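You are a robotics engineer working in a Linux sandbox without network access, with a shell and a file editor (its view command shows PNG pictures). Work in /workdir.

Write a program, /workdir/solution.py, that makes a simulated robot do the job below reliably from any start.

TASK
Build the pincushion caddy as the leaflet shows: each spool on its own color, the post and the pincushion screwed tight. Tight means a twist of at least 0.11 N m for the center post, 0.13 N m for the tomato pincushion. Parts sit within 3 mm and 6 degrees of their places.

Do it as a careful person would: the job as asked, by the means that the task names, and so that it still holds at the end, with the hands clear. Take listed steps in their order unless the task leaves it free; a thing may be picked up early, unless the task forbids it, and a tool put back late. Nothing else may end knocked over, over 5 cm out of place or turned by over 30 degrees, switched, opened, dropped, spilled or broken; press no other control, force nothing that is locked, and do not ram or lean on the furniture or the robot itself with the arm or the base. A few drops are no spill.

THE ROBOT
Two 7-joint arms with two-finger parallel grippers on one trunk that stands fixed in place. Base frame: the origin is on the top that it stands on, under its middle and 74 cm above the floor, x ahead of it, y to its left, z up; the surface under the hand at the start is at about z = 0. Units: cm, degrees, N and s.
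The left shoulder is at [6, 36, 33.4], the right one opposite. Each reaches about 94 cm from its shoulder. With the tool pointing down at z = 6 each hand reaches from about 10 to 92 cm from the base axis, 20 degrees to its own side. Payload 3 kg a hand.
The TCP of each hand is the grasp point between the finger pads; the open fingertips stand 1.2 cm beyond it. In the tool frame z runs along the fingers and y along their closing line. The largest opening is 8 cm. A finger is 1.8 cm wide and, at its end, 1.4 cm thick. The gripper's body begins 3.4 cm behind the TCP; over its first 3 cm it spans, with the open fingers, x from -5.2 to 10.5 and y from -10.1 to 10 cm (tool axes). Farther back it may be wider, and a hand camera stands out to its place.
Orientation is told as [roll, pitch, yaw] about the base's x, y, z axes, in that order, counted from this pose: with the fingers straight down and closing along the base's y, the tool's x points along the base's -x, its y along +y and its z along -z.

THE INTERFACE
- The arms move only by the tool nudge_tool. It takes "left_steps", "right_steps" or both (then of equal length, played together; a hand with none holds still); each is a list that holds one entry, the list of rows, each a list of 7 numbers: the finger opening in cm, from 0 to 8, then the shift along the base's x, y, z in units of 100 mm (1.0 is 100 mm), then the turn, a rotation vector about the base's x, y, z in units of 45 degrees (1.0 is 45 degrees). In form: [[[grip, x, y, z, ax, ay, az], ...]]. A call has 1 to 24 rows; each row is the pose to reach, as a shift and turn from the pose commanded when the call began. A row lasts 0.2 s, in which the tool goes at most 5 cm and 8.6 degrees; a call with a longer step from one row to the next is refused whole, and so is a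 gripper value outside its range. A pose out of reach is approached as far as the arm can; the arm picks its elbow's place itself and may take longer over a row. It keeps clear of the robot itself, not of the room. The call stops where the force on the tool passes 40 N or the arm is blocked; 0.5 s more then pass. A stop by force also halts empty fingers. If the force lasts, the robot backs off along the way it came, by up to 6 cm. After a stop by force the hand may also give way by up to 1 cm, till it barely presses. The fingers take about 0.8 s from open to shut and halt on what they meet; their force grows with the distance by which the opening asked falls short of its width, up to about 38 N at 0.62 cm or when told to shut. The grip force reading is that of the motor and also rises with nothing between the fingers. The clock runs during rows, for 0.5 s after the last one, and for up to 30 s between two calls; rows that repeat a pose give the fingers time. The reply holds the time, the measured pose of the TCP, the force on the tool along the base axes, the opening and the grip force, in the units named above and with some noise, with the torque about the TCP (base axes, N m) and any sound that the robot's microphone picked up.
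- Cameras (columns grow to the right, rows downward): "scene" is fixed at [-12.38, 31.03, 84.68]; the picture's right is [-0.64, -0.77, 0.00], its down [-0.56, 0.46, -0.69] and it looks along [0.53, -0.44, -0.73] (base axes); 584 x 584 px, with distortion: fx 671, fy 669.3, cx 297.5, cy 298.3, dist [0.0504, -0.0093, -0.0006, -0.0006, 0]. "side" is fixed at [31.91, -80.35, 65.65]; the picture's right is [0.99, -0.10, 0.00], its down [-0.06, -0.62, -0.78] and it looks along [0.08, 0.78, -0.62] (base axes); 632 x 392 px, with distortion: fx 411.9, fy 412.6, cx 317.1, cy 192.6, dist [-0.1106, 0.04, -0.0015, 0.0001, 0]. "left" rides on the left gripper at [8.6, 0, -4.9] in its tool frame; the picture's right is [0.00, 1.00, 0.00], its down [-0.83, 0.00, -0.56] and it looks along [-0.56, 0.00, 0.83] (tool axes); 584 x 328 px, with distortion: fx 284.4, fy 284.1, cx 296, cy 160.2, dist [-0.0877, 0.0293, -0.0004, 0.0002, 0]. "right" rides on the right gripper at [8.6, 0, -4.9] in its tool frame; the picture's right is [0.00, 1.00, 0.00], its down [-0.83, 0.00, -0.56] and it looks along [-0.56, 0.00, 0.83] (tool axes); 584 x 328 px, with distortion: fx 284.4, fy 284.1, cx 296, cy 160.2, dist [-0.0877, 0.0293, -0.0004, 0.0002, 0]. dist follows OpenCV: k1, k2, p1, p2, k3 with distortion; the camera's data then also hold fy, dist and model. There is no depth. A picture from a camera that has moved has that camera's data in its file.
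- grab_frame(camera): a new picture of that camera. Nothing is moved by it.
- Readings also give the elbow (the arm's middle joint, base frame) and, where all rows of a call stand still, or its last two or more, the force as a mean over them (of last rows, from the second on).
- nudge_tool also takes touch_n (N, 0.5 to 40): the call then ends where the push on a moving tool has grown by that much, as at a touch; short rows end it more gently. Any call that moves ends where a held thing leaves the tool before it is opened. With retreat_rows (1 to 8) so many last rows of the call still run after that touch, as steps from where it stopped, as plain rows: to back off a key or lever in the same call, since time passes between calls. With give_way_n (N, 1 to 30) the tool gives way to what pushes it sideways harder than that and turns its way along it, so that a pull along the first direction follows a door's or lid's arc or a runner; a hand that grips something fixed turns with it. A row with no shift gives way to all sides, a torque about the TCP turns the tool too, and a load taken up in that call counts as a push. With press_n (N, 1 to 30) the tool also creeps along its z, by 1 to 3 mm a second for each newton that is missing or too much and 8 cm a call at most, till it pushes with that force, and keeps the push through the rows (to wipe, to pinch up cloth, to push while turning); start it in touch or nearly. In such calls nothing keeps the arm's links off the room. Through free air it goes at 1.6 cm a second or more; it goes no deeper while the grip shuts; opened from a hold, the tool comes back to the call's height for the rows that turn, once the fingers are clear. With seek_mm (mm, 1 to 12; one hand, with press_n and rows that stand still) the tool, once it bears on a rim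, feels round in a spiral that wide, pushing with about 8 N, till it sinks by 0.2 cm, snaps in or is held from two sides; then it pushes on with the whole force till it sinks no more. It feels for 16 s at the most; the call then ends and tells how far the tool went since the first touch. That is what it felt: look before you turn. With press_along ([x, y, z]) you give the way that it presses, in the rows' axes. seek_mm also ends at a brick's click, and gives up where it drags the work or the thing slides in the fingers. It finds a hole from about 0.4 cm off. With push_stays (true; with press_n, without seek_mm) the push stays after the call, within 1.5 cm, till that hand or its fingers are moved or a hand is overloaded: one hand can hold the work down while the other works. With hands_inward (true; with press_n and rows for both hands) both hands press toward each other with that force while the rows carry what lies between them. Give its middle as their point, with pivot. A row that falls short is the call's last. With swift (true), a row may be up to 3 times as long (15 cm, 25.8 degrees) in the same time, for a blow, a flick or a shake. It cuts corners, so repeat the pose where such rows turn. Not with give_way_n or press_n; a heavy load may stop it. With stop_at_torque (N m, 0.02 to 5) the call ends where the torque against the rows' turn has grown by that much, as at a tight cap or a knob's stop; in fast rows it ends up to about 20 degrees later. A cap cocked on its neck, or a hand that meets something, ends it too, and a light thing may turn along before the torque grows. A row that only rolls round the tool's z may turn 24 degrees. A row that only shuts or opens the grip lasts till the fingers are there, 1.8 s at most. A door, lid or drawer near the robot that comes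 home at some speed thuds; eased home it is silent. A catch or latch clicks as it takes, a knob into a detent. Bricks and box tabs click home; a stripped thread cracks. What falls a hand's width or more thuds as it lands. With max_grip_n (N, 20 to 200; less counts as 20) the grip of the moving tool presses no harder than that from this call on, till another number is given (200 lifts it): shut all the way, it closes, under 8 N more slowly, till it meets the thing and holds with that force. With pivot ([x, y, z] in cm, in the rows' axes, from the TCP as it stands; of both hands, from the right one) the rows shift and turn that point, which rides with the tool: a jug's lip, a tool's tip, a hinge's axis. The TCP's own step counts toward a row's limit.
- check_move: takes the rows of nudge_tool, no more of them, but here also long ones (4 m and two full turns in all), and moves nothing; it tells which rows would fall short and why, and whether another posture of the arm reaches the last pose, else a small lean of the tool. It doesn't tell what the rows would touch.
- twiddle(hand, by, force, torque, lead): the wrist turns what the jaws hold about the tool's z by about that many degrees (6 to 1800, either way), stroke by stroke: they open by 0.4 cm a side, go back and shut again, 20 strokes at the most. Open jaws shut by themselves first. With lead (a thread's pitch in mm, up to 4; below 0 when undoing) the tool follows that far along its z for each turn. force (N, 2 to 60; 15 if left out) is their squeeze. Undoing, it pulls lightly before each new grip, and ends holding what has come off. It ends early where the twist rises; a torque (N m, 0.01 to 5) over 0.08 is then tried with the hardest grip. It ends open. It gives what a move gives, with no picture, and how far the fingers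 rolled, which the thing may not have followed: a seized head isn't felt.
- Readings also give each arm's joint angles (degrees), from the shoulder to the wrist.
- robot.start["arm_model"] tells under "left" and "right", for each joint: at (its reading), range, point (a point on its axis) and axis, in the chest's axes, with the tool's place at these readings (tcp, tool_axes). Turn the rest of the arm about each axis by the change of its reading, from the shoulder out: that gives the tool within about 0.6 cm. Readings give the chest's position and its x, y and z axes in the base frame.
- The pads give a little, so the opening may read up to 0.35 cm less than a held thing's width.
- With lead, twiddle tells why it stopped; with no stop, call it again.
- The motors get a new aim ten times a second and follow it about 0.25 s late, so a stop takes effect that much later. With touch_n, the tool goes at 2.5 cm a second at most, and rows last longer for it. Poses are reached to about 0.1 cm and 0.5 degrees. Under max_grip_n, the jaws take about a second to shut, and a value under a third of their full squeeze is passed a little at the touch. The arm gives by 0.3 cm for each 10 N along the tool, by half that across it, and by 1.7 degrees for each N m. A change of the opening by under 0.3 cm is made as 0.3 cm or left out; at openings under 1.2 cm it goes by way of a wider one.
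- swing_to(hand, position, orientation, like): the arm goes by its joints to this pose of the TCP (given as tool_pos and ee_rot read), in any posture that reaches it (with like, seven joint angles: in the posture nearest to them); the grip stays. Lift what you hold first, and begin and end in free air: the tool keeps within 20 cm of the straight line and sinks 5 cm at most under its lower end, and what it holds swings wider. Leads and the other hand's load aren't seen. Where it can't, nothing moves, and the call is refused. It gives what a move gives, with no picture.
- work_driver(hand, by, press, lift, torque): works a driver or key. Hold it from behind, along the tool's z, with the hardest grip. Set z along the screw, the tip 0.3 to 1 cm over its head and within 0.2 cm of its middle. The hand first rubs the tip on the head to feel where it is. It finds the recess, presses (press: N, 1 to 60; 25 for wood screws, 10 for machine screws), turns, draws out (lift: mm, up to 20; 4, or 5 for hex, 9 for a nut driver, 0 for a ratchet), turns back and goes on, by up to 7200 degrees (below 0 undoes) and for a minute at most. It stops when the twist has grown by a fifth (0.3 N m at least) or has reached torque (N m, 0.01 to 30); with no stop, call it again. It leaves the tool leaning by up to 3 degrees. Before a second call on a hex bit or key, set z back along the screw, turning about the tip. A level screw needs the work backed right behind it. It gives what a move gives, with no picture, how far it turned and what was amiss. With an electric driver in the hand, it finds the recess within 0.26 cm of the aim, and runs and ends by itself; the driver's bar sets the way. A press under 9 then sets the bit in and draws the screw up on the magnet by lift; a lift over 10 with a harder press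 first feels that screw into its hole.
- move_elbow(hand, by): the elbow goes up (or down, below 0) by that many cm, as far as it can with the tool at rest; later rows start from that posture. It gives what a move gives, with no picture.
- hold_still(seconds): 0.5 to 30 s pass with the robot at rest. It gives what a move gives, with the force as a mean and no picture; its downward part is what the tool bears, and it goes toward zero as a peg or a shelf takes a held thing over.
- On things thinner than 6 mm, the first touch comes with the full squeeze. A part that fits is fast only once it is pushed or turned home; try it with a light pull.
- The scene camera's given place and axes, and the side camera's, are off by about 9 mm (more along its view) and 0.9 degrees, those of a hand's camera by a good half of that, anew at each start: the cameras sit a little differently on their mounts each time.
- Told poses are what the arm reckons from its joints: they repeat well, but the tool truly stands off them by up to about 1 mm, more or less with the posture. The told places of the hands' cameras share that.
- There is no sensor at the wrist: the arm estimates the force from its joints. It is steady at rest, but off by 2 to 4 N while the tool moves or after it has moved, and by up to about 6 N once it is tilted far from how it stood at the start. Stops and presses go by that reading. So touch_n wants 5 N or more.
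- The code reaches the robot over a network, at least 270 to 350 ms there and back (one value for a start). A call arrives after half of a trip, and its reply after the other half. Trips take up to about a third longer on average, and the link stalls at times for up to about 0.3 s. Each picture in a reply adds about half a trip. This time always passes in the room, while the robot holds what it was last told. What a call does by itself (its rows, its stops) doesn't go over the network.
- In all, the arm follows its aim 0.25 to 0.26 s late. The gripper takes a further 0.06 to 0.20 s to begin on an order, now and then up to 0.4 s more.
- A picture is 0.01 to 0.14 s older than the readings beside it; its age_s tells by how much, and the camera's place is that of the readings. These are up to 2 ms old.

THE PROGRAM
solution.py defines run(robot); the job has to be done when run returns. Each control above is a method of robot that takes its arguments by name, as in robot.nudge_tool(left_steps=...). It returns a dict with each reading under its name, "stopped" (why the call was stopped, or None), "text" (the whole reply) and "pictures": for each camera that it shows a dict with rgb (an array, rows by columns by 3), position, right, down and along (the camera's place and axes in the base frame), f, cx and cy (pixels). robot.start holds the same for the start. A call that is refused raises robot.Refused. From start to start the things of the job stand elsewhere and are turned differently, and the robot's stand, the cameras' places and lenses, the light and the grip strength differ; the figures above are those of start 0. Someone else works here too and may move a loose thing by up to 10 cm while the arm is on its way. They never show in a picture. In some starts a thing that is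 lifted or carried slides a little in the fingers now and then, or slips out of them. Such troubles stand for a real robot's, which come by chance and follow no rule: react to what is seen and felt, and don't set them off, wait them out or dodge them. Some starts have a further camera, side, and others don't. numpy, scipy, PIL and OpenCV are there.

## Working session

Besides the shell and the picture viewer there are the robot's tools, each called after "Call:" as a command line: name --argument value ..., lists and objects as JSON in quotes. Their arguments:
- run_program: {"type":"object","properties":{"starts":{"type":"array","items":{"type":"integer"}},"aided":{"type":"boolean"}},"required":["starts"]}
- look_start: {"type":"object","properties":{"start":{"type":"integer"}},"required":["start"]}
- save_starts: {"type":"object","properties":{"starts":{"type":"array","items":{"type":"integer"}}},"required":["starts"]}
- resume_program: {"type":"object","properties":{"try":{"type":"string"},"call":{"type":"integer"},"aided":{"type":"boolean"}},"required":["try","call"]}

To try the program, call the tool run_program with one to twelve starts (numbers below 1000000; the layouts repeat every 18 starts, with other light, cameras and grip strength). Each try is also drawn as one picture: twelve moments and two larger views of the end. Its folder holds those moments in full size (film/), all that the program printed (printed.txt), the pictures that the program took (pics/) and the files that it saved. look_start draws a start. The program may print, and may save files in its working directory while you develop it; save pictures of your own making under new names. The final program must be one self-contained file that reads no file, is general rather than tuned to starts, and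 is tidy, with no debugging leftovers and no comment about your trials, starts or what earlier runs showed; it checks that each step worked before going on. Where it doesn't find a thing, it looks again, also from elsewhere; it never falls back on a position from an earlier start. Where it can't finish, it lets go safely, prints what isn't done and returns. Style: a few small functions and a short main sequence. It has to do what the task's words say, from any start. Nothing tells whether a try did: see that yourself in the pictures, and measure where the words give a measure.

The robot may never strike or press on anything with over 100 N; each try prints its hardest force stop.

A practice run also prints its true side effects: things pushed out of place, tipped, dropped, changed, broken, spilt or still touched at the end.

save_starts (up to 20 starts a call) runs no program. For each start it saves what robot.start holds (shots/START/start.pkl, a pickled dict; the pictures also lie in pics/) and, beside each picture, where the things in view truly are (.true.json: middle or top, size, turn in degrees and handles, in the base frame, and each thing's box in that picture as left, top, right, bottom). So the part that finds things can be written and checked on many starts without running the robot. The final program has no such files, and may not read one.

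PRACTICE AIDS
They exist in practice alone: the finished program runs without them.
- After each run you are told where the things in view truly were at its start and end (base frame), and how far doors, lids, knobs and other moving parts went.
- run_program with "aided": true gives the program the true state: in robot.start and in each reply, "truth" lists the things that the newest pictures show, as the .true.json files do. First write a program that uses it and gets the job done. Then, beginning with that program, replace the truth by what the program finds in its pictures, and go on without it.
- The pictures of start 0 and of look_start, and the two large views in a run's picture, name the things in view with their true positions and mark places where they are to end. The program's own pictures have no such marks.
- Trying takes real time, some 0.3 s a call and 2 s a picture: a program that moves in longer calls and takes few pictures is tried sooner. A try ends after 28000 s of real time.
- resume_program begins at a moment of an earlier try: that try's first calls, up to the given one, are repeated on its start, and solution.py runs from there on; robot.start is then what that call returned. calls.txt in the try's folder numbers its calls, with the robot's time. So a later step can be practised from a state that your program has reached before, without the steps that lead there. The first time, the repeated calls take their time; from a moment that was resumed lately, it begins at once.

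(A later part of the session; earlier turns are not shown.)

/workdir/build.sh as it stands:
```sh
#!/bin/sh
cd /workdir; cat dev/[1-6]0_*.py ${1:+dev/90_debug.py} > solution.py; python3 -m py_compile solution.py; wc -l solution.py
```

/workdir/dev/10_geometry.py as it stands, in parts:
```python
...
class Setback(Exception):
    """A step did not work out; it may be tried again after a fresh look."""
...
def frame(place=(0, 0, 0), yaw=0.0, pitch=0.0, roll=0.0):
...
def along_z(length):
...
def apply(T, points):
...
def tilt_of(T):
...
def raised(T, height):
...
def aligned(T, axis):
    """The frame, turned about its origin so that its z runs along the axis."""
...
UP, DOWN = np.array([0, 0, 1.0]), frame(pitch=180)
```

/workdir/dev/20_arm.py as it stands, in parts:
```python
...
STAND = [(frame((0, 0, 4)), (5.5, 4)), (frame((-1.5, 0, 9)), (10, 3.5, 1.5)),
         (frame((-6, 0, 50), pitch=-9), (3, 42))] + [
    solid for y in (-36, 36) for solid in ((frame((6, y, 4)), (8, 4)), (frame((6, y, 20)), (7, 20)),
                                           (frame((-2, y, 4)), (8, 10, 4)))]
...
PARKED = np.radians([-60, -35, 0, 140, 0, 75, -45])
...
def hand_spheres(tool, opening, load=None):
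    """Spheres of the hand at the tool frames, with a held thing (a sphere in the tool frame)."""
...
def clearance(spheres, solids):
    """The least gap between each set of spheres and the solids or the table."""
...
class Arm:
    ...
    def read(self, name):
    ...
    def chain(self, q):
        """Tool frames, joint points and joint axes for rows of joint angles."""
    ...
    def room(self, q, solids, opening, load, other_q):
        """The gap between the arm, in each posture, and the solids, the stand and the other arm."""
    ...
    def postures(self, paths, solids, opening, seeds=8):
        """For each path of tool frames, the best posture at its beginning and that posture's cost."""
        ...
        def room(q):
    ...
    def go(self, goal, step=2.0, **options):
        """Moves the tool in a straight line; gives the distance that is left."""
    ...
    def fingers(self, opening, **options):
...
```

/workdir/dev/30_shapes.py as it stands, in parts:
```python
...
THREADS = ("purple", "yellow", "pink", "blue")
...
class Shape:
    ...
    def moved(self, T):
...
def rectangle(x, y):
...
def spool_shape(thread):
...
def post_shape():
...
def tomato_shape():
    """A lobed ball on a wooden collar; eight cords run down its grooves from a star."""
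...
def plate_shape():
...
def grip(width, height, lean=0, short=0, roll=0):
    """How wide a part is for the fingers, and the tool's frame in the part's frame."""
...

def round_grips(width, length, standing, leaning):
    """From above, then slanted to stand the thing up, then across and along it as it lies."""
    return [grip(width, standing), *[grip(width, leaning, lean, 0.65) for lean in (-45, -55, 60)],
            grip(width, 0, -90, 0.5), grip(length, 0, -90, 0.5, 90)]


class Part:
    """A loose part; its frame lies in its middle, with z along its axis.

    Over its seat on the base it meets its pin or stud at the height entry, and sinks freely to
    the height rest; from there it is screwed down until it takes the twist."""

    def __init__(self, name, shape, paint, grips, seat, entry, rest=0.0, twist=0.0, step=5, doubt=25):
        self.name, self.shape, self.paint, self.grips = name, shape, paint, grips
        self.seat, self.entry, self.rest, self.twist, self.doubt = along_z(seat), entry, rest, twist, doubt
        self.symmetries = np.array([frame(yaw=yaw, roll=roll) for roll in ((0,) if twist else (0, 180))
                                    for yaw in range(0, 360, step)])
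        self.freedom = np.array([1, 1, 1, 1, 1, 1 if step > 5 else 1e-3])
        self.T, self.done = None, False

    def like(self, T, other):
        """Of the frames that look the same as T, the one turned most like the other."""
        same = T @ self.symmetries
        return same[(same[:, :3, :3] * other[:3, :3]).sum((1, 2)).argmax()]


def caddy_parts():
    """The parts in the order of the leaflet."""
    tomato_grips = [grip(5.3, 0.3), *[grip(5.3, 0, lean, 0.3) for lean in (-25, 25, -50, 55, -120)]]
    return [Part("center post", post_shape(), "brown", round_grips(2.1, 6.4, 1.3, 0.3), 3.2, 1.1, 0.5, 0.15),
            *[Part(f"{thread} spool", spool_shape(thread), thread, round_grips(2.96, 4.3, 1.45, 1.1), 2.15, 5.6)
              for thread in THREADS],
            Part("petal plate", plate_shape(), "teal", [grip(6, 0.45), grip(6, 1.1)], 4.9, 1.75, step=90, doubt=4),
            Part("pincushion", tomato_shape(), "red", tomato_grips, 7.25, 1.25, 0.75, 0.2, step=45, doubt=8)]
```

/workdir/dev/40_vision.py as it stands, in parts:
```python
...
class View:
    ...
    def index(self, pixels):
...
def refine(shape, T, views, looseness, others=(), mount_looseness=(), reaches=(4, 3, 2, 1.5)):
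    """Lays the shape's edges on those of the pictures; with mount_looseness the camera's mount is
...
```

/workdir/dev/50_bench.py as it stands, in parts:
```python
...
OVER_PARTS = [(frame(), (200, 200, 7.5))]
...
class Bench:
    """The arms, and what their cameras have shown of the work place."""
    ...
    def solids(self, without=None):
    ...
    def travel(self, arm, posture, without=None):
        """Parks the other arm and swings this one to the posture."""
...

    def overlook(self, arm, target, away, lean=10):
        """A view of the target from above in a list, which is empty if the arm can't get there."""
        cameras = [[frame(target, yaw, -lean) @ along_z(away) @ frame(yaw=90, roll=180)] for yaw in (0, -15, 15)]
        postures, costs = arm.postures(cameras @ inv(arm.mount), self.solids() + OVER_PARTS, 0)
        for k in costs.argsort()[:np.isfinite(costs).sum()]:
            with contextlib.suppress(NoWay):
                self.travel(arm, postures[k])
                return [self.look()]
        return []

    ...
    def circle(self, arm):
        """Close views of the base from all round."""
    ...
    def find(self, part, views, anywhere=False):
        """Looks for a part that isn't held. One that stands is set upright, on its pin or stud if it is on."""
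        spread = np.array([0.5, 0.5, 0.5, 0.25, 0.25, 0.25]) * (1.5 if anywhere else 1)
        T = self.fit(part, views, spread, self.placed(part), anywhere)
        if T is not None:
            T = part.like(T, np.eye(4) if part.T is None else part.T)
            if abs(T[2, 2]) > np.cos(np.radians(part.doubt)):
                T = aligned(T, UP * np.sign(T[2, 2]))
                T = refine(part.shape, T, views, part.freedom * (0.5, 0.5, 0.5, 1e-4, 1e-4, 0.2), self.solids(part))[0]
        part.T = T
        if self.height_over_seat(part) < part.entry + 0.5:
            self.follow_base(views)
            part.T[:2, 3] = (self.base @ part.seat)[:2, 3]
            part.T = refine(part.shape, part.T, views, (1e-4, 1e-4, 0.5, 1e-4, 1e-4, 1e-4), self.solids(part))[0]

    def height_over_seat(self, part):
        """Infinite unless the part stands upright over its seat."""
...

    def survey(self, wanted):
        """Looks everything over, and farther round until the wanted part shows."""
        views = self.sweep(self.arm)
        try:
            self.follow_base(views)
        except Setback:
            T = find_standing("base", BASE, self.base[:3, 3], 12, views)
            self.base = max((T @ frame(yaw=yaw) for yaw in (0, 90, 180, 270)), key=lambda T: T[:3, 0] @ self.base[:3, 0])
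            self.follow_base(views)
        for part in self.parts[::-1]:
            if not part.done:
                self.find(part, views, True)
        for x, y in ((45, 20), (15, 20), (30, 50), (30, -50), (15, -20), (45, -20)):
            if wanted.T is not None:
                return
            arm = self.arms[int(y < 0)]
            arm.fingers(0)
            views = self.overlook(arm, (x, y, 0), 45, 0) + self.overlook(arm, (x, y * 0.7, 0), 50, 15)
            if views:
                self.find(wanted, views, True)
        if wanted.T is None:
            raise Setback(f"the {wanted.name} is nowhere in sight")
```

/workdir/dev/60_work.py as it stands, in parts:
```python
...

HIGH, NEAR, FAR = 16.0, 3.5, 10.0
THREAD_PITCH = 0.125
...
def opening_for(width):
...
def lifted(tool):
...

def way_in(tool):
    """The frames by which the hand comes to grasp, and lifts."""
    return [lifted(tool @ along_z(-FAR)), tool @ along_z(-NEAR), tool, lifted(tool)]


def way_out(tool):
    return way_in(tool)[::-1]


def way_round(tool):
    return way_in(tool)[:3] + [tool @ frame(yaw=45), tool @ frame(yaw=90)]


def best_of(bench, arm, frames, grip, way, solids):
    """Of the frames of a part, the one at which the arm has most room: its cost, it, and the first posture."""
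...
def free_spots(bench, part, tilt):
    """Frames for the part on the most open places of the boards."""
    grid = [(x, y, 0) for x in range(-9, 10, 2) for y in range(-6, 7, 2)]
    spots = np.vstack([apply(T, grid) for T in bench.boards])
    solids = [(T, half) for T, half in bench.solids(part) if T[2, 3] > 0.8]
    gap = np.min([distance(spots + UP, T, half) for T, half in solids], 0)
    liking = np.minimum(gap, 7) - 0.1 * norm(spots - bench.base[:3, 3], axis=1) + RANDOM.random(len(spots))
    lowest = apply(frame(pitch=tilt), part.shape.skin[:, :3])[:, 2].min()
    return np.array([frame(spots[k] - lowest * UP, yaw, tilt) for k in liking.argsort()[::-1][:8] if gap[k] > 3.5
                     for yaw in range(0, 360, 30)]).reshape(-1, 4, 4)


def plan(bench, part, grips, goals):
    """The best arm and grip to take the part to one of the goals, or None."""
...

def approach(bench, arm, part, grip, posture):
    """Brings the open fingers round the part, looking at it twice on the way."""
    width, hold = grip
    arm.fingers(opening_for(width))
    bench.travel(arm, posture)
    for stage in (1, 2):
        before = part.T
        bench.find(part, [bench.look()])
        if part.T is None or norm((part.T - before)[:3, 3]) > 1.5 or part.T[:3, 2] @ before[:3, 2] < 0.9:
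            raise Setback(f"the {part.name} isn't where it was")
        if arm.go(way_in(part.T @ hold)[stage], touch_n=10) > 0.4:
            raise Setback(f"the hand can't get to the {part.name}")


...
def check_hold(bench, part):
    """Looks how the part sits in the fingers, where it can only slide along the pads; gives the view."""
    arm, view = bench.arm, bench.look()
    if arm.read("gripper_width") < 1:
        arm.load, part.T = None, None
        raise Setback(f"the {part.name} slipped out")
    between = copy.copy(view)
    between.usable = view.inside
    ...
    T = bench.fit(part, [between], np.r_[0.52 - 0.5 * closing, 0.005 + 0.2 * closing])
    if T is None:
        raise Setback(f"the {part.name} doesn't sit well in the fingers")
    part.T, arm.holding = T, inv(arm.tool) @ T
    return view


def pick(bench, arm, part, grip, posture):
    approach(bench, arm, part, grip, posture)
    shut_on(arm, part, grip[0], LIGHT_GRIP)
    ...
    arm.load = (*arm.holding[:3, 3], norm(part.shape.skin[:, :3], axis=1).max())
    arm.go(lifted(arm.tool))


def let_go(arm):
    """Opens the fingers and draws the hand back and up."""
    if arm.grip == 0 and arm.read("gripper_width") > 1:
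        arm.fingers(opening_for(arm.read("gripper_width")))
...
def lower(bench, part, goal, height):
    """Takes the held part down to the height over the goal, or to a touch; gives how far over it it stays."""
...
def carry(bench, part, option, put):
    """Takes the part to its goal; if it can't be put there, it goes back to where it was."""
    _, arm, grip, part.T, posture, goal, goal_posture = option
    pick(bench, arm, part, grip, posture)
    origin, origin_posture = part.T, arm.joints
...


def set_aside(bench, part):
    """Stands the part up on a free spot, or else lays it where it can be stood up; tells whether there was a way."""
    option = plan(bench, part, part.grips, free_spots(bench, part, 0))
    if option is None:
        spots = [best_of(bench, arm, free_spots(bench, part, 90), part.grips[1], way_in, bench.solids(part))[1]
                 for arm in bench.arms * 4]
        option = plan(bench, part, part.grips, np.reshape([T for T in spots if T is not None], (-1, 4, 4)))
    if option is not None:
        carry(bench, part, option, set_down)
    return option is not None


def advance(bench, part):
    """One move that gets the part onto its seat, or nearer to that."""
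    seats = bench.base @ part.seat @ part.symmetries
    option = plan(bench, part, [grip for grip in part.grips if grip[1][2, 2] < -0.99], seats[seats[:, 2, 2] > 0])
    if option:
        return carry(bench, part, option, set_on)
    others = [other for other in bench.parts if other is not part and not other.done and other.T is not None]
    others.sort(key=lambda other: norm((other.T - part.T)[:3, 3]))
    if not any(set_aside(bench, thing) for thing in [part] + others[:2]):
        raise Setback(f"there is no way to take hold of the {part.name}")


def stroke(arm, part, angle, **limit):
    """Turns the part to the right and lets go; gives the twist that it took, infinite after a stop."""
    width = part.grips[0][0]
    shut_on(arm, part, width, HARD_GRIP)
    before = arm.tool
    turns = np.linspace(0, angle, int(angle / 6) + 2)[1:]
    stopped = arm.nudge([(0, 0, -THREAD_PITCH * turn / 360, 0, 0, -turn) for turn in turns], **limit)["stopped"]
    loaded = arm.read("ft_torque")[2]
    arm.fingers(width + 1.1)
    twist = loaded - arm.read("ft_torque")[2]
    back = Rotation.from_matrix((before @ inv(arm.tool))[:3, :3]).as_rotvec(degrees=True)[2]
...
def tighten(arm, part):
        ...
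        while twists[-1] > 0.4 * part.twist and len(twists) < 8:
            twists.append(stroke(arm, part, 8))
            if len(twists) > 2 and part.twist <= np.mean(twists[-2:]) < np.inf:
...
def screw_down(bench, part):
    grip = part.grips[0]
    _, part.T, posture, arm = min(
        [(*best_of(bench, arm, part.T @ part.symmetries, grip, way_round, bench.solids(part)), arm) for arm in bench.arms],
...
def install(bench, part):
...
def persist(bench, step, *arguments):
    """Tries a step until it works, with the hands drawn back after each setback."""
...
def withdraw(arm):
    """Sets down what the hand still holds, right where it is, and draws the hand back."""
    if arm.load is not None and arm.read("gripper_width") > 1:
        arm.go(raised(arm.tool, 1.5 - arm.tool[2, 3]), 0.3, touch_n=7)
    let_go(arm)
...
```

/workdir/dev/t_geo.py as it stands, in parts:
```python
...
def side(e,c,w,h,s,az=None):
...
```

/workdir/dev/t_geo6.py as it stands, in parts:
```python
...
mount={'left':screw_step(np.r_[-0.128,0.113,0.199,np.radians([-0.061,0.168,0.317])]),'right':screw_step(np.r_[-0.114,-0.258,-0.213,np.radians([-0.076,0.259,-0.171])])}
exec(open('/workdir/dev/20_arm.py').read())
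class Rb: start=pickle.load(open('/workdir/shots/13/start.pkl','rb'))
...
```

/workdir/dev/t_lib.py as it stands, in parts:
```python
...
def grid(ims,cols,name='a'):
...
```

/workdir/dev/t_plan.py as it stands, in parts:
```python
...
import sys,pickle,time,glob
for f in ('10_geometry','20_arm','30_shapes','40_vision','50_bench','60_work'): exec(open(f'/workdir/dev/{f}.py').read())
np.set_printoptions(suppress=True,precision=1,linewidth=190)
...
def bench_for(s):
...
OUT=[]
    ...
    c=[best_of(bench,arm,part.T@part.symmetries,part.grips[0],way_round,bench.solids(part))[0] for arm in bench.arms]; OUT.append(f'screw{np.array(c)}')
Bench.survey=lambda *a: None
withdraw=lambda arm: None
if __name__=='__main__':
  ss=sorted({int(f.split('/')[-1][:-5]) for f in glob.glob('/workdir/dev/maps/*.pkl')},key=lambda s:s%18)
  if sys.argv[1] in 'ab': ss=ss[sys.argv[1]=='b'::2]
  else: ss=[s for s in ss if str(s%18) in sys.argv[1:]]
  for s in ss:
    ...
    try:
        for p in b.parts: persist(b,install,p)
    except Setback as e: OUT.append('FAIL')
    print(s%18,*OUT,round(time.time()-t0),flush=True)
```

```bash
cd /workdir && cat > dev/t_top.py <<'E'
import sys; sys.path.insert(0,'/workdir/dev')
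from t_plan import *
from crop import grid
COL=dict(purple=(200,60,150),yellow=(0,200,230),pink=(170,130,255),blue=(230,120,30),brown=(30,60,110),teal=(170,170,0),red=(0,0,220))
def top(b,title):
    sc=6; im=np.full((int(52*sc),int(92*sc),3),255,np.uint8)
    px=lambda P: np.int32(np.column_stack([(46-P[:,1])*sc,(50-P[:,0])*sc]))
    def dots(P,c):
        for x,y in px(P): cv2.circle(im,(int(x),int(y)),1,c,-1)
    th=np.linspace(0,6.3,60); ring=np.column_stack([np.cos(th),np.sin(th),0*th])
    for T,half in b.solids()+STAND:
        P=ring*half[0] if len(half)==2 else np.column_stack([rectangle(*half[:2]),np.zeros(120)])
        dots(apply(T,P),(150,150,150))
    for p in b.parts:
        S=apply(p.T,p.shape.skin[::3,:3]); dots(S,COL[p.paint])
        if p.twist: cv2.arrowedLine(im,*map(lambda a:tuple(a.tolist()),px(apply(p.T,[(0,0,0),(0,0,5)]))),(0,0,0),1)
    cv2.putText(im,title,(5,15),0,0.5,(0,0,0)); return im
if __name__=='__main__':
    ims=[]
    for s in map(int,sys.argv[1:]):
        b=bench_for(s); ims.append(top(b,str(s%18))); print(s,[(p.name[:4],p.T[:3,3].round(1).tolist(),round(tilt_of(p.T))) for p in b.parts if 5<tilt_of(p.T)<175])
    grid(ims,2)
E
python3 dev/t_top.py 1 29 6 28 14 0
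```

```text
1 [('cent', [18.2, -26.8, 2.0], 89), ('pink', [38.2, 28.0, 1.1], 88)]
29 [('cent', [37.7, -24.2, 1.3], 75), ('purp', [18.6, 33.9, 1.3], 88)]
6 [('purp', [36.5, 13.1, 1.8], 88), ('blue', [20.2, 38.7, 0.8], 85), ('pinc', [12.9, -5.7, 2.3], 52)]
28 [('cent', [15.0, -24.3, 1.0], 91), ('yell', [16.6, 24.3, 1.4], 87), ('blue', [15.7, 4.8, 1.5], 89), ('pinc', [20.9, -12.4, 2.4], 44)]
14 [('cent', [39.4, 0.0, 1.4], 90), ('purp', [31.1, 38.7, 1.2], 90), ('pink', [42.2, 38.4, 0.8], 86), ('pinc', [16.7, -19.4, 2.2], 51)]
0 [('cent', [29.6, -37.6, 0.9], 93)]
```

View /workdir/view/a.png

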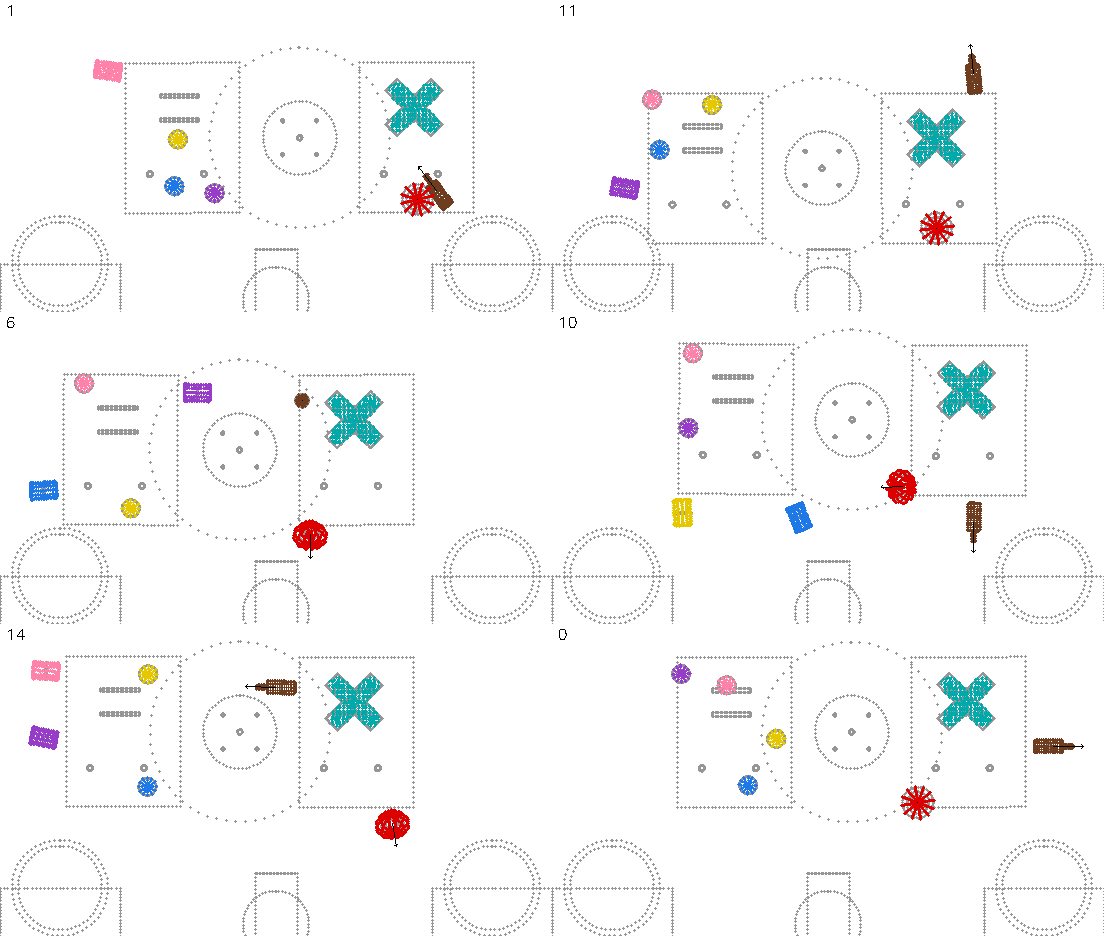

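```bash
cd /workdir && cat > dev/t_x.py <<'E'
import sys; sys.path.insert(0,'/workdir/dev')
from t_plan import *
for s,i in ((29,1),(6,4),(28,0),(14,6)):
    b=bench_for(s); p=b.parts[i]; print('==',s%18,p.name,p.T[:3,3],p.T[:3,2])
    if i<5 and abs(p.T[2,2])<.3: p.T[2,3]={0:1.09}.get(i,1.5)
    solids=b.solids(p); W=p.grips[0][0]; L=p.grips[-1][0]
    if i<5: G=[(f'x{lean}',grip(W,0 if abs(lean)>65 else p.grips[1][1][2,3]-0.65*.7,lean,0.6)) for lean in (-30,-45,-55,-65,-75,-90,-105,-120,-135,-150,30,45,60,75,90,105,120,135,150)]+[(f'a{r}',grip(L,0,-90,0.6,r)) for r in (90,)]
    else: G=[(f'x{lean}',grip(W,0,lean,0.3)) for lean in range(-165,180,15)]
    for name,(w,hold) in G:
        F=p.T@np.array([frame(yaw=y,roll=r) for r in ((0,) if p.twist else (0,180)) for y in range(0,360,5)]); F=F[(F@hold)[:,2,2]<-0.2]
        if not len(F): continue
        paths=np.array([way_in(T@hold) for T in F]); out=[]
        gaps=[clearance(hand_spheres(paths,o),solids).min(1) for o in (opening_for(w),w+0.7)]
        for arm in b.arms:
            ok=gaps[1]>-0.3
            if not ok.any(): continue
            c=arm.postures(paths[ok],[],w+0.7,8)[1]; f=np.isfinite(c)
            c1=arm.postures(paths[ok][:,1:3],[],w+0.7,8)[1]; f1=np.isfinite(c1)
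            if f1.any(): out.append(f"{arm.side[0]} n={f.sum()}/{f1.sum()} cost {c.min():.1f}/{c1.min():.1f} gap {gaps[0][ok][f1].max():.2f}/{gaps[1][ok][f1].max():.2f} z {paths[ok][f1][gaps[1][ok][f1].argmax(),2,:3,2]}")
        if out: print(name,*out)
E
export OMP_NUM_THREADS=1 OPENBLAS_NUM_THREADS=1; time python3 dev/t_x.py
```

```text
== 11 purple spool [18.6 33.9  1.3] [0.2 1.  0. ]
== 6 blue spool [20.2 38.7  0.8] [ 0.1 -1.   0.1]
a90 l n=3/6 cost 1.2/1.2 gap 0.04/0.02 z [-0.5 -0.1 -0.8]
== 10 center post [ 15.  -24.3   1. ] [-1.  0. -0.]
x-105 l n=0/2 cost inf/1.1 gap 0.31/0.32 z [-0.2 -0.1 -1. ]
x-120 l n=0/2 cost inf/1.2 gap -0.17/-0.17 z [-0.5 -0.  -0.9]
x105 l n=0/2 cost inf/1.2 gap 0.31/0.32 z [-0.2 -0.1 -1. ]
x120 l n=0/3 cost inf/1.2 gap 0.31/0.31 z [-0.5  0.  -0.9]
x135 l n=0/3 cost inf/1.3 gap 0.18/0.18 z [-0.7  0.  -0.7] r n=0/3 cost inf/2.1 gap 0.18/0.18 z [-0.7  0.  -0.7]
== 14 pincushion [ 16.7 -19.4   2.2] [-0.8 -0.1  0.6]
x-75 l n=9/8 cost 0.7/0.7 gap 0.89/0.89 z [-0.4 -0.  -0.9] r n=1/5 cost 2.1/2.0 gap 0.76/0.76 z [-0.4 -0.1 -0.9]
x-60 l n=4/8 cost 0.8/0.7 gap 1.19/1.20 z [-0.2 -0.  -1. ]
x-45 l n=1/5 cost 1.4/0.9 gap 1.08/1.10 z [ 0.1 -0.  -1. ] r n=0/3 cost inf/2.6 gap 1.20/1.21 z [ 0.1  0.  -1. ]
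x-30 l n=0/5 cost inf/1.0 gap 1.01/1.03 z [ 0.4  0.  -0.9]
x-15 l n=0/3 cost inf/1.4 gap 0.39/0.48 z [ 0.6  0.  -0.8]
x15 l n=0/2 cost inf/2.4 gap 0.23/0.25 z [ 0.6  0.  -0.8]
x30 l n=0/5 cost inf/2.2 gap 1.01/1.03 z [ 0.4  0.  -0.9]
x45 l n=0/3 cost inf/1.5 gap 1.08/1.10 z [ 0.1 -0.  -1. ]
x60 l n=4/8 cost 1.0/0.8 gap 1.19/1.20 z [-0.2 -0.  -1. ]
x75 l n=9/10 cost 0.7/0.8 gap 1.12/1.13 z [-0.4 -0.  -0.9] r n=2/5 cost 1.9/2.0 gap 1.12/1.13 z [-0.4 -0.  -0.9]
x90 l n=10/10 cost 0.7/0.8 gap 1.08/1.09 z [-0.6 -0.1 -0.8] r n=6/10 cost 1.2/1.2 gap 1.08/1.09 z [-0.6 -0.1 -0.8]
x105 l n=3/3 cost 0.9/0.9 gap -0.21/-0.21 z [-0.8 -0.1 -0.6] r n=3/3 cost 0.9/0.9 gap -0.21/-0.21 z [-0.8 -0.1 -0.6]
real	0m33.180s
user	0m31.136s
sys	0m0.396s
```

```bash
cd /workdir && python3 - <<'E'
def sub(p,old,new):
    s=open(p).read(); assert s.count(old)==1,(p,old,s.count(old)); open(p,'w').write(s.replace(old,new))
def between(p,a,b,new):
    s=open(p).read(); i=s.index(a); j=s.index(b,i); open(p,'w').write(s[:i]+new+s[j:])
W='dev/60_work.py'; S='dev/30_shapes.py'; B='dev/50_bench.py'; A='dev/20_arm.py'
between(W,'def way_in(tool):','def way_round','''def way_in(tool):
    """The frames by which the hand comes to grasp, and lifts."""
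    return [lifted(tool @ along_z(-FAR)), tool @ along_z(-NEAR), tool, raised(tool, LIFT)]


def way_out(tool):
    return [lifted(tool)] + way_in(tool)[2::-1]


''')
sub(W,'HIGH, NEAR, FAR = 16.0, 3.5, 10.0','HIGH, NEAR, FAR, LIFT = 16.0, 3.5, 10.0, 6.0')
sub(W,'''    arm.go(lifted(arm.tool))


def let_go''','''    for tool in way_in(arm.tool)[::-3]:
        arm.go(tool)


def let_go''')
sub(W,'''    """Frames for the part on the most open places of the boards."""''','''    """Frames for the part on the most open places of the boards, well away from the shoulders."""''')
sub(W,'''    solids = [(T, half) for T, half in bench.solids(part) if T[2, 3] > 0.8]
''','''    spots = spots[cdist(spots[:, :2], [arm.points[0, :2] for arm in bench.arms]).min(1) > 23]
    solids = [(T, half) for T, half in bench.solids(part) if T[2, 3] > 0.8]
''')
between(W,'def set_aside(','def stroke(','''def set_aside(bench, part):
    """Stands the part up on a free spot, or else lays it where it can be stood up; tells whether there was a way."""
    option = plan(bench, part, part.grips[:4], free_spots(bench, part, 0))
    if option is None:
        spots = [best_of(bench, arm, free_spots(bench, part, part.lying), part.grips[1], way_in, bench.solids(part))[1]
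                 for arm in bench.arms * 4]
        spots = [T @ frame(yaw=yaw) for T in spots if T is not None for yaw in (0, 180)]
        option = plan(bench, part, part.grips, np.reshape(spots, (-1, 4, 4)))
    if option is not None:
        carry(bench, part, option, set_down)
    return option is not None


def set_home(bench, part):
    """Takes the part from above to its seat; tells whether there was a way."""
    seats = bench.base @ part.seat @ part.symmetries
    option = plan(bench, part, [grip for grip in part.grips if grip[1][2, 2] < -0.99], seats[seats[:, 2, 2] > 0])
    if option is not None:
        carry(bench, part, option, set_on)
    return option is not None


def advance(bench, part):
    """One move that gets the part onto its seat, or nearer to that."""
    if set_home(bench, part):
        return
    bench.inspect(part)
    neighbours = [other for other in bench.parts if other is not part and not other.done and other.T is not None
                  and norm((other.T - part.T)[:3, 3]) < 9]
    if not set_home(bench, part) and not any(set_aside(bench, thing) for thing in [part] + neighbours):
        raise Setback(f"there is no way to take hold of the {part.name}")


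''')
sub(W,'''        arm.go(lifted(arm.tool))
        if arm.load is not None:
            bench.travel(arm, origin_posture, part)
            lower(bench, part, origin, 1.0)
            lower(bench, part, origin, -0.15)
''','''        arm.go(lifted(arm.tool))
        if arm.still_holds():
            bench.travel(arm, origin_posture, part)
            for height in (LIFT, 1.0, -0.15):
                lower(bench, part, origin, height)
''')
sub(W,'''    if arm.load is not None and arm.read("gripper_width") > 1:
''','''    if arm.still_holds():
''')
sub(W,'stroke(arm, part, 8)','stroke(arm, part, 10)')
open(A,'a').write('''
    def still_holds(self):
        if self.load is not None and self.fingers(0) < 1:
            self.load = None
        return self.load is not None
''')
between(S,'def round_grips','class Part','''def round_grips(width, length, standing, leaning):
    """From above, then slanted to stand the thing up, then across and along it as it lies."""
    return [grip(width, standing), *[grip(width, leaning, lean, 0.65) for lean in (-45, -55, 60)],
            *[grip(width, 0, lean, 0.6) for lean in (-90, 120, -130)],
            *[grip(length, 0, -90, short, 90) for short in (0.5, 0.36 * width)]]


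''')
sub(S,'''    the height rest; from there it is screwed down until it takes the twist."""''','''    the height rest; from there it is screwed down until it takes the twist. It looks the same after
    a turn by step; fallen over, it tilts by lying, and a tilt under doubt can't last."""''')
sub(S,'step=5, doubt=25):','step=5, lying=90, doubt=25):')
sub(S,'''        self.seat, self.entry, self.rest, self.twist, self.doubt = along_z(seat), entry, rest, twist, doubt
''','''        self.seat, self.entry, self.rest, self.twist = along_z(seat), entry, rest, twist
        self.lying, self.doubt = lying, doubt
''')
sub(S,'for lean in (-25, 25, -50, 55, -120)]]','for lean in (-25, 25, -50, 55, -75, 90, -120)]]')
sub(S,'step=45, doubt=8)','step=45, lying=50, doubt=8)')
sub(B,'''    def overlook(self, arm, target, away, lean=10):''','''    def overlook(self, arm, target, away, lean=10, yaws=(0, -15, 15)):''')
sub(B,'for yaw in (0, -15, 15)]','for yaw in yaws]')
sub(B,'''    def survey(self, wanted):''','''    def inspect(self, part):
        """Looks at a part from nearby and from two sides."""
        views = []
        for arm, lean in itertools.product((self.arm, self.arm.other), (15, 40)):
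            if len(views) < 2:
                arm.fingers(0)
                views += self.overlook(arm, part.T[:3, 3], 30, lean, range(0, 360, 30))
        if views:
            self.find(part, views)
        if part.T is None:
            raise Setback(f"the {part.name} isn't where it was")

    def survey(self, wanted):''')
sub('dev/t_plan.py','Bench.survey=lambda *a: None','''Bench.survey=lambda *a: None
def inspect(b,p):
    if abs(p.T[2,2])<.3 and p.T[2,3]<1.4: p.T[2,3]=1.09 if p.twist else 1.5
    n=[np.isfinite(arm.postures(np.array([[frame(p.T[:3,3], yaw, -lean) @ along_z(30) @ frame(yaw=90, roll=180)] for yaw in range(0,360,30)])@inv(arm.mount), b.solids()+OVER_PARTS,0)[1]).sum() for arm in b.arms for lean in (15,40)]
    OUT.append('i'+''.join('%x'%k for k in n))
Bench.inspect=inspect''')
sub('dev/t_plan.py','''        for p in b.parts: persist(b,install,p)
    except Setback as e: OUT.append('FAIL')''','''        for p in b.parts: install(b,p)
    except Setback as e: OUT.append('FAIL '+str(e))''')
E
export OMP_NUM_THREADS=1 OPENBLAS_NUM_THREADS=1 && (python3 dev/t_plan.py a > /tmp/o0.txt 2>&1 & python3 dev/t_plan.py b > /tmp/o1.txt 2>&1; wait); cat /tmp/o0.txt /tmp/o1.txt | sed -E 's/[a-z]{4}>[lr][01]\([012]\.[0-9]\) //g; s/screw\[[^]]*\] //g'
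```

```text
0 i1335 cent_r1(4.7)[37. 10.] 9
1 i0502 pinc_l1(2.8)[36.  9.] i0600 cent_l1(6.0)[28.  9.] ic8c6 pink_l3(4.5)[26. 17.] 11
3 i0004 purp_r3(4.8)[ 19. -16.] i0200 pinc_l1(2.2)[ 19. -16.] 10
5 i1415 purp_r4(5.6)[18. -7.]L ic7a7 purp_r3(3.2)[18. -7.] i0004 pink_r3(3.5)[18. -7.] 18
7 icccb cent_r4(6.0)[41. 14.]L icccc cent_r3(3.7)[ 23. -19.] i0405 purp_l3(2.7)[ 23. -19.] 12
9 i0624 pinc_l1(2.8)[ 29. -24.] 8
11 ic9c9 cent_l3(4.0)[21. 18.] i0003 purp_r8(7.8)[31. 14.]L ic8ca purp_r1(3.8)[27. 14.] 12
13 ic9cb purp_r3(4.2)[ 29. -20.] i0614 pinc_l1(2.6)[41. 14.] 9
15 i0402 cent_l7(7.7)[ 29. -21.]L ic877 cent_l3(3.7)[32. 22.] ic7c9 purp_l3(5.9)[30. 18.] 12
17 i0004 blue_r1(4.9)[37. 19.] 8
1 i0501 pinc_l1(2.8)[32. 10.] i0601 cent_l1(7.2)[ 24. -21.] ib8c6 pink_l1(4.0)[26. 22.] 12
2 i2406 purp_l3(3.8)[26. 23.] i0204 yell_r2(3.4)[ 24. -11.]L ib997 yell_r3(3.7)[ 24. -13.] 15
4 i0004 yell_r1(4.8)[37.  9.] i0503 pinc_l1(2.1)[ 31. -31.] 9
6 ic9cc purp_l3(3.5)[26. 24.] i0206 yell_r3(2.7)[ 18. -11.] i0002 blue_l8(7.8)[ 18. -11.]L ic676 blue_l3(3.1)[26. 24.] ib684 pinc_l3(5.8)[26. -9.] 20
8 i8754 purp_l1(3.9)[31. 27.] icbcc pink_l3(3.8)[31. 31.] 9
10 i0501 cent_l5(7.6)[33.  9.]L icacc cent_l1(3.6)[37.  9.] i0105 yell_r1(5.7)[37.  9.] ic6c9 blue_l1(4.7)[29. 17.] pinc>r0(3.8) 14
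12 i0205 pink_l1(4.9)[37. 10.] 7
14 icccc cent_r4(5.4)[29. 25.]L i6797 cent_r3(4.5)[ 23. -11.] i5633 purp_l3(3.9)[ 23. -11.] ic924 pink_l1(3.4)[41. 19.] i0403 FAIL there is no way to take hold of the pincushion 17
16 ib7ca purp_r3(6.5)[ 24. -18.] ic8c7 pink_l4(4.5)[ 24. -16.]L ic886 pink_l1(3.4)[32. 15.] i0405 blue_l3(3.0)[24. 21.] 15
```

```bash
cd /workdir && cat > dev/ed.py <<'E'
def sub(p,old,new):
    s=open(p).read(); assert s.count(old)==1,(p,old,s.count(old)); open(p,'w').write(s.replace(old,new))
def between(p,a,b,new):
    s=open(p).read(); i=s.index(a); j=s.index(b,i) if b else len(s); open(p,'w').write(s[:i]+new+s[j:])
G,A,S,V,B,W,D=[f'/workdir/dev/{n}.py' for n in ('10_geometry','20_arm','30_shapes','40_vision','50_bench','60_work','90_debug')]
E
python3 - <<'E'
import sys; sys.path.insert(0,'dev')
from ed import *
between(S,'class Part:',None,'''class Part:
    """A loose part; its frame lies in its middle, with z along its axis.

    Over its seat on the base it meets its pin or stud at the height entry, and sinks freely to
    the height rest; from there it is screwed down until it takes the twist. It is handled the same
    after a turn by step, though a lobed one doesn't look the same. Fallen over, it tilts by lying;
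    a tilt under doubt can't last."""

    def __init__(self, name, shape, paint, grips, seat, entry, rest=0.0, twist=0.0,
                 step=5, lobed=False, lying=90, doubt=25):
        self.name, self.shape, self.paint, self.grips = name, shape, paint, grips
        self.seat, self.entry, self.rest, self.twist = along_z(seat), entry, rest, twist
        self.lying, self.doubt, self.freedom = lying, doubt, np.array([1, 1, 1, 1, 1, 1 if lobed else 1e-3])
        self.turns = np.array([frame(yaw=yaw, roll=roll) for roll in ((0,) if twist else (0, 180))
                               for yaw in range(0, 360, step)])
        self.T, self.done = None, False

    def put_at(self, T, like):
        """Puts the shape at T, and counts it from that turn of T which is most like the other frame."""
        turn = self.turns[((T @ self.turns)[:, :3, :3] * like[:3, :3]).sum((1, 2)).argmax()]
        self.T, self.shape = T @ turn, self.shape.moved(inv(turn))


def caddy_parts():
    """The parts in the order of the leaflet."""
    plate_grips = [grip(6, 0.45), grip(6, 1.1)]
    tomato_grips = [grip(5.3, 0.3), *[grip(5.3, 0, lean, 0.3) for lean in (-25, 25, -50, 55, -75, 90, -120)]]
    return [Part("center post", post_shape(), "brown", round_grips(2.1, 6.4, 1.3, 0.3), 3.2, 1.1, 0.5, 0.15),
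            *[Part(f"{thread} spool", spool_shape(thread), thread, round_grips(2.96, 4.3, 1.45, 1.1), 2.15, 5.6)
              for thread in THREADS],
            Part("petal plate", plate_shape(), "teal", plate_grips, 4.9, 1.75, step=90, lobed=True, doubt=4),
            Part("pincushion", tomato_shape(), "red", tomato_grips, 7.25, 1.25, 0.75, 0.2, lobed=True, lying=50, doubt=8)]
''')
between(B,'''        if T is not None:
            T = part.like''','''        if self.height_over_seat(part) < part.entry''','''        if T is None:
            part.T = None
            return
        part.put_at(T, np.eye(4) if part.T is None else part.T)
        if abs(T[2, 2]) > np.cos(np.radians(part.doubt)):
            T = aligned(part.T, UP * np.sign(part.T[2, 2]))
            part.T = refine(part.shape, T, views, part.freedom * (0.5, 0.5, 0.5, 1e-4, 1e-4, 0.2), self.solids(part))[0]
''')
s=open(W).read().replace('part.symmetries','part.turns'); open(W,'w').write(s)
sub(W,'''    _, arm, grip, part.T, posture, goal, goal_posture = option
''','''    _, arm, grip, start, posture, goal, goal_posture = option
    part.put_at(part.T, start)
''')
sub(W,'''    _, part.T, posture, arm = min(''','''    _, start, posture, arm = min(''')
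sub(W,'''    approach(bench, arm, part, grip, posture)
    twist''','''    part.put_at(part.T, start)
    approach(bench, arm, part, grip, posture)
    twist''')
E
sed -i 's/part.symmetries/part.turns/' dev/t_plan.py; grep -n "like(" dev/[1-9]0_*.py; export OMP_NUM_THREADS=1 OPENBLAS_NUM_THREADS=1 && python3 dev/t_plan.py 14 6 10 | sed -E 's/[a-z]{4}>[lr][01]\([012]\.[0-9]\) //g; s/screw\[[^]]*\] //g'
```

```text
6 icacc purp_l3(3.6)[ 18. -11.] i0306 yell_l3(2.8)[26. 24.] i0002 FAIL there is no way to take hold of the blue spool 12
10 i0500 cent_l5(8.7)[33.  9.]L ic9cc cent_l1(3.6)[37.  9.] i0105 yell_r1(5.7)[37.  9.] ib6c9 blue_r1(4.0)[37.  9.] pinc>r0(4.0) 14
14 icccc cent_r4(5.6)[31. 31.]L i56b4 cent_r3(4.0)[ 23. -11.] i5723 purp_l3(3.8)[ 23. -11.] ic944 pink_l1(3.3)[37. 19.] i0404 pinc_l4(4.4)[ 31. -19.] 23
```

```bash
cd /workdir && cat > dev/t_x.py <<'E'
import sys; sys.path.insert(0,'/workdir/dev')
from t_plan import *
for s,i in ((29,1),(6,4),(28,0),(33,0)):
    b=bench_for(s); p=b.parts[i]; print('==',s%18,p.name,p.T[:3,3],p.T[:3,2])
    if abs(p.T[2,2])<.3 and p.T[2,3]<1.4: p.T[2,3]={0:1.09}.get(i,1.5)
    if s==6: p.T=aligned(p.T,p.T[:3,2]*(1,1,0))
    solids=b.solids(p)
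    for k,(w,hold) in enumerate(p.grips):
        F=p.T@p.turns; F=F[(F@hold)[:,2,2]<-0.3]
        if not len(F): continue
        paths=np.array([way_in(T@hold) for T in F]); gap=clearance(hand_spheres(paths,opening_for(w)),solids).min(1); ok=gap>-0.2
        if not ok.any(): continue
        for arm in b.arms:
            c=arm.postures(paths[ok],[],opening_for(w),24)[1]; f=np.isfinite(c)
            if f.any():
                print(k,arm.side,(gap>0).sum(),[f"{np.degrees(np.arccos(-P[2,2,2])):.0f}:{g:.2f}:{x:.1f}" for P,g,x in zip(paths[ok][f],gap[ok][f],c[f])], np.array([best_of(b,arm,p.T@p.turns,(w,hold),way_in,solids)[0] for _ in range(5)]))
E
export OMP_NUM_THREADS=1 OPENBLAS_NUM_THREADS=1; time python3 dev/t_x.py
```

```text
== 11 purple spool [18.6 33.9  1.3] [0.2 1.  0. ]
8 right 31 ['25:0.13:1.7', '35:0.04:1.6'] [inf inf inf inf inf]
== 6 blue spool [20.2 38.7  0.8] [ 0.1 -1.   0.1]
8 left 32 ['53:-0.07:1.0', '48:-0.02:1.0', '43:0.04:1.8'] [4.4 4.3 4.3 inf 4.2]
== 10 center post [ 15.  -24.3   1. ] [-1.  0. -0.]
5 left 4 ['29:0.22:1.2', '30:0.01:1.4'] [2.7 2.8 2.7 2.7 3.8]
== 15 center post [ 14.  -19.8   1. ] [-1.   0.1  0. ]
5 left 4 ['31:0.07:1.3', '31:0.01:1.4', '31:0.22:1.2', '30:0.28:1.1'] [2.4 2.7 2.4 2.4 2.7]
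7 left 17 ['7:0.11:1.1', '12:0.11:1.1', '17:0.11:1.2', '22:0.11:1.4', '27:0.11:1.8', '32:0.10:2.2'] [3.  2.9 2.9 3.  2.9]
7 right 17 ['32:0.10:4.1'] [inf 5.8 5.4 5.8 5.8]
8 left 18 ['7:0.14:0.9', '12:0.13:1.0', '17:0.12:1.1', '22:0.11:1.2', '27:0.11:1.7', '32:0.10:2.0'] [2.8 2.8 2.8 2.8 2.9]
8 right 18 ['27:0.11:3.5', '32:0.10:3.9'] [5.3 5.8 5.6 5.3 5.3]
real	0m15.313s
user	0m14.758s
sys	0m0.541s
```

```bash
cd /workdir && cat > dev/t_x.py <<'E'
import sys; sys.path.insert(0,'/workdir/dev')
from t_plan import *
b=bench_for(29); L,R=b.arms
for q in ([-60,-35,0,140,0,75,-45],[15,-35,-70,140,0,75,-45],[15,-25,-70,140,-20,60,-45],[15,-15,-70,135,-15,55,-45],[15,-20,-75,135,-20,50,-45]):
    for a in (L,R):
        tool,P,Ax=a.chain(np.radians([q])); print(q,a.side,tool[0,:3,3],tool[0,:3,2],tool[0,:3,0],'elbow',P[0,3],'wrist',P[0,4], a.room(np.radians([q]),[],8,None,PARKED))
E
python3 dev/t_x.py
```

```text
[-60, -35, 0, 140, 0, 75, -45] left [24.3 67.8 41.3] [-0.  0. -1.] [-1.  -0.3  0. ] elbow [ 0.3 26.2 64. ] wrist [19.9 60.1 62. ] [6.9]
[-60, -35, 0, 140, 0, 75, -45] right [ 24.4 -67.7  41.3] [ 0.  0. -1.] [-1.   0.3 -0. ] elbow [  0.3 -26.1  64. ] wrist [ 19.9 -60.1  62. ] [6.9]
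[15, -35, -70, 140, 0, 75, -45] left [31.8 62.8 28.3] [ 0.2 -0.6 -0.8] [-1.  -0.  -0.2] elbow [-7.3 47.6 60.9] wrist [22.  69.9 47.2] [6.9]
[15, -35, -70, 140, 0, 75, -45] right [ 31.8 -62.7  28.3] [ 0.2  0.6 -0.8] [-1.   0.  -0.2] elbow [ -7.3 -47.6  60.9] wrist [ 22.  -69.9  47.2] [6.9]
[15, -25, -70, 140, -20, 60, -45] left [30.8 71.  24.4] [-0.  -0.2 -1. ] [-1.   0.1 -0. ] elbow [-2.5 46.3 63.2] wrist [24.2 69.3 45.8] [7.7]
[15, -25, -70, 140, -20, 60, -45] right [ 30.8 -70.9  24.4] [-0.   0.2 -1. ] [-1.  -0.1 -0. ] elbow [ -2.4 -46.3  63.2] wrist [ 24.3 -69.3  45.8] [7.7]
[15, -15, -70, 135, -15, 55, -45] left [32.6 75.3 25.8] [-0.  -0.1 -1. ] [-1.  0.  0.] elbow [ 2.7 44.9 64.6] wrist [26.6 70.6 47. ] [8.8]
[15, -15, -70, 135, -15, 55, -45] right [ 32.6 -75.3  25.8] [-0.   0.1 -1. ] [-1. -0.  0.] elbow [  2.8 -44.9  64.6] wrist [ 26.6 -70.6  47. ] [8.8]
[15, -20, -75, 135, -20, 50, -45] left [30.3 79.1 26.5] [ 0.1 -0.  -1. ] [-1.  -0.  -0.1] elbow [-0.5 46.  63.8] wrist [22.6 72.8 46.7] [8.2]
[15, -20, -75, 135, -20, 50, -45] right [ 30.3 -79.   26.5] [ 0.1  0.  -1. ] [-1.   0.  -0.1] elbow [ -0.4 -46.   63.8] wrist [ 22.6 -72.8  46.7] [8.2]
```

View /workdir/runs/022_start9/film.png

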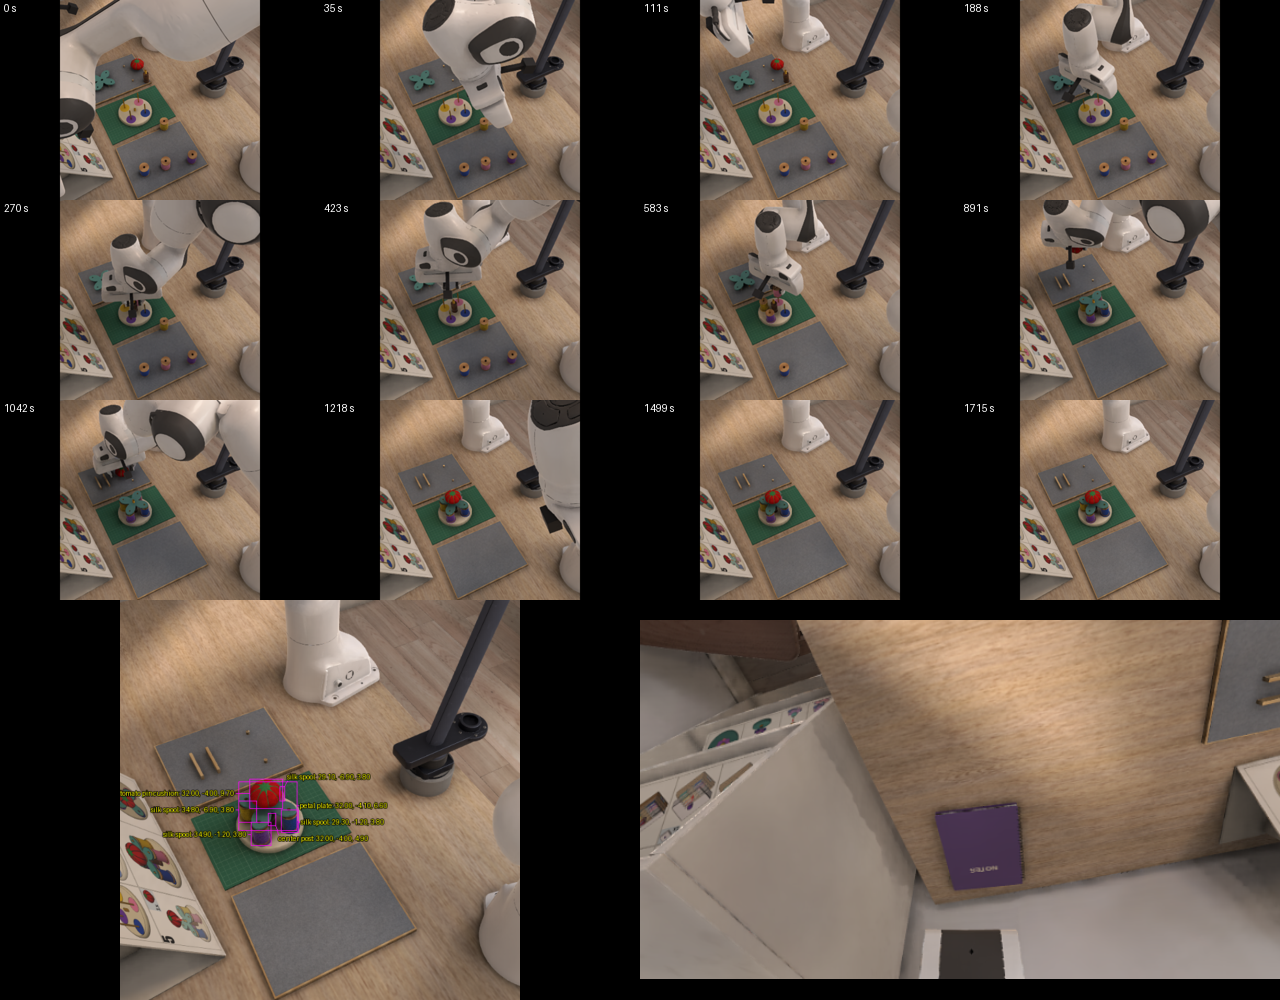

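```bash
cd /workdir && cat > dev/t_x.py <<'E'
import sys; sys.path.insert(0,'/workdir/dev')
from t_plan import *
b=bench_for(29); L,R=b.arms
for q in ([15,-25,-60,120,-20,60,-45],[15,-30,-60,120,-20,60,-45],[10,-30,-55,125,-20,65,-45],[10,-35,-55,125,-25,65,-45]):
    for a in (L,):
        tool,P,Ax=a.chain(np.radians([q])); print(q,a.side,tool[0,:3,3],tool[0,:3,2],tool[0,:3,0],'elbow',P[0,3],'wrist',P[0,4], a.room(np.radians([q]),[],8,None,PARKED))
E
python3 dev/t_x.py
```

```text
[15, -25, -60, 120, -20, 60, -45] left [39.5 78.6 42.9] [ 0.2  0.1 -1. ] [-1.   0.1 -0.2] elbow [-1.5 45.4 63.8] wrist [28.2 71.  60.7] [7.7]
[15, -30, -60, 120, -20, 60, -45] left [38.7 78.8 44.7] [ 0.3  0.1 -0.9] [-0.9  0.1 -0.3] elbow [-4.  46.1 62.8] wrist [25.8 71.6 61.7] [7.2]
[10, -30, -55, 125, -20, 65, -45] left [36.9 75.2 41.4] [ 0.2  0.  -1. ] [-1.   0.2 -0.2] elbow [-4.4 44.7 63.1] wrist [26.  69.5 60.3] [7.2]
[10, -35, -55, 125, -25, 65, -45] left [35.3 76.4 43.3] [ 0.2  0.1 -1. ] [-1.   0.2 -0.2] elbow [-6.9 45.1 62. ] wrist [23.6 69.9 61.4] [6.9]
```

```bash
cd /workdir && cat > dev/t_x.py <<'E'
import sys; sys.path.insert(0,'/workdir/dev')
from t_plan import *
b=bench_for(29); L,R=b.arms
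for q in ([5,-35,-42,130,-25,65,-45],[10,-40,-42,130,-25,65,-45],[10,-45,-42,135,-30,65,-45],[10,-50,-42,135,-35,60,-45]):
    for a in (L,):
        tool,P,Ax=a.chain(np.radians([q])); print(q,a.side,tool[0,:3,3],tool[0,:3,2],tool[0,:3,0],'elbow',P[0,3],'wrist',P[0,4], a.room(np.radians([q]),[],8,None,PARKED))
E
python3 dev/t_x.py
```

```text
[5, -35, -42, 130, -25, 65, -45] left [38.7 69.5 44.5] [ 0.2  0.1 -1. ] [-0.9  0.3 -0.1] elbow [-6.6 42.7 62.8] wrist [27.  63.  62.5] [6.9]
[10, -40, -42, 130, -25, 65, -45] left [40.4 66.7 47. ] [ 0.3  0.1 -1. ] [-0.9  0.4 -0.2] elbow [-8.4 44.2 61.5] wrist [26.7 61.6 64. ] [6.7]
[10, -45, -42, 135, -30, 65, -45] left [38.7 65.7 45.3] [ 0.3  0.1 -1. ] [-0.9  0.5 -0.2] elbow [-10.8  44.6  60.1] wrist [24.9 60.7 62.3] [6.6]
[10, -50, -42, 135, -35, 60, -45] left [38.5 67.5 49.1] [ 0.4  0.2 -0.9] [-0.8  0.5 -0.3] elbow [-13.   45.   58.4] wrist [22.4 61.1 63.5] [6.6]
```

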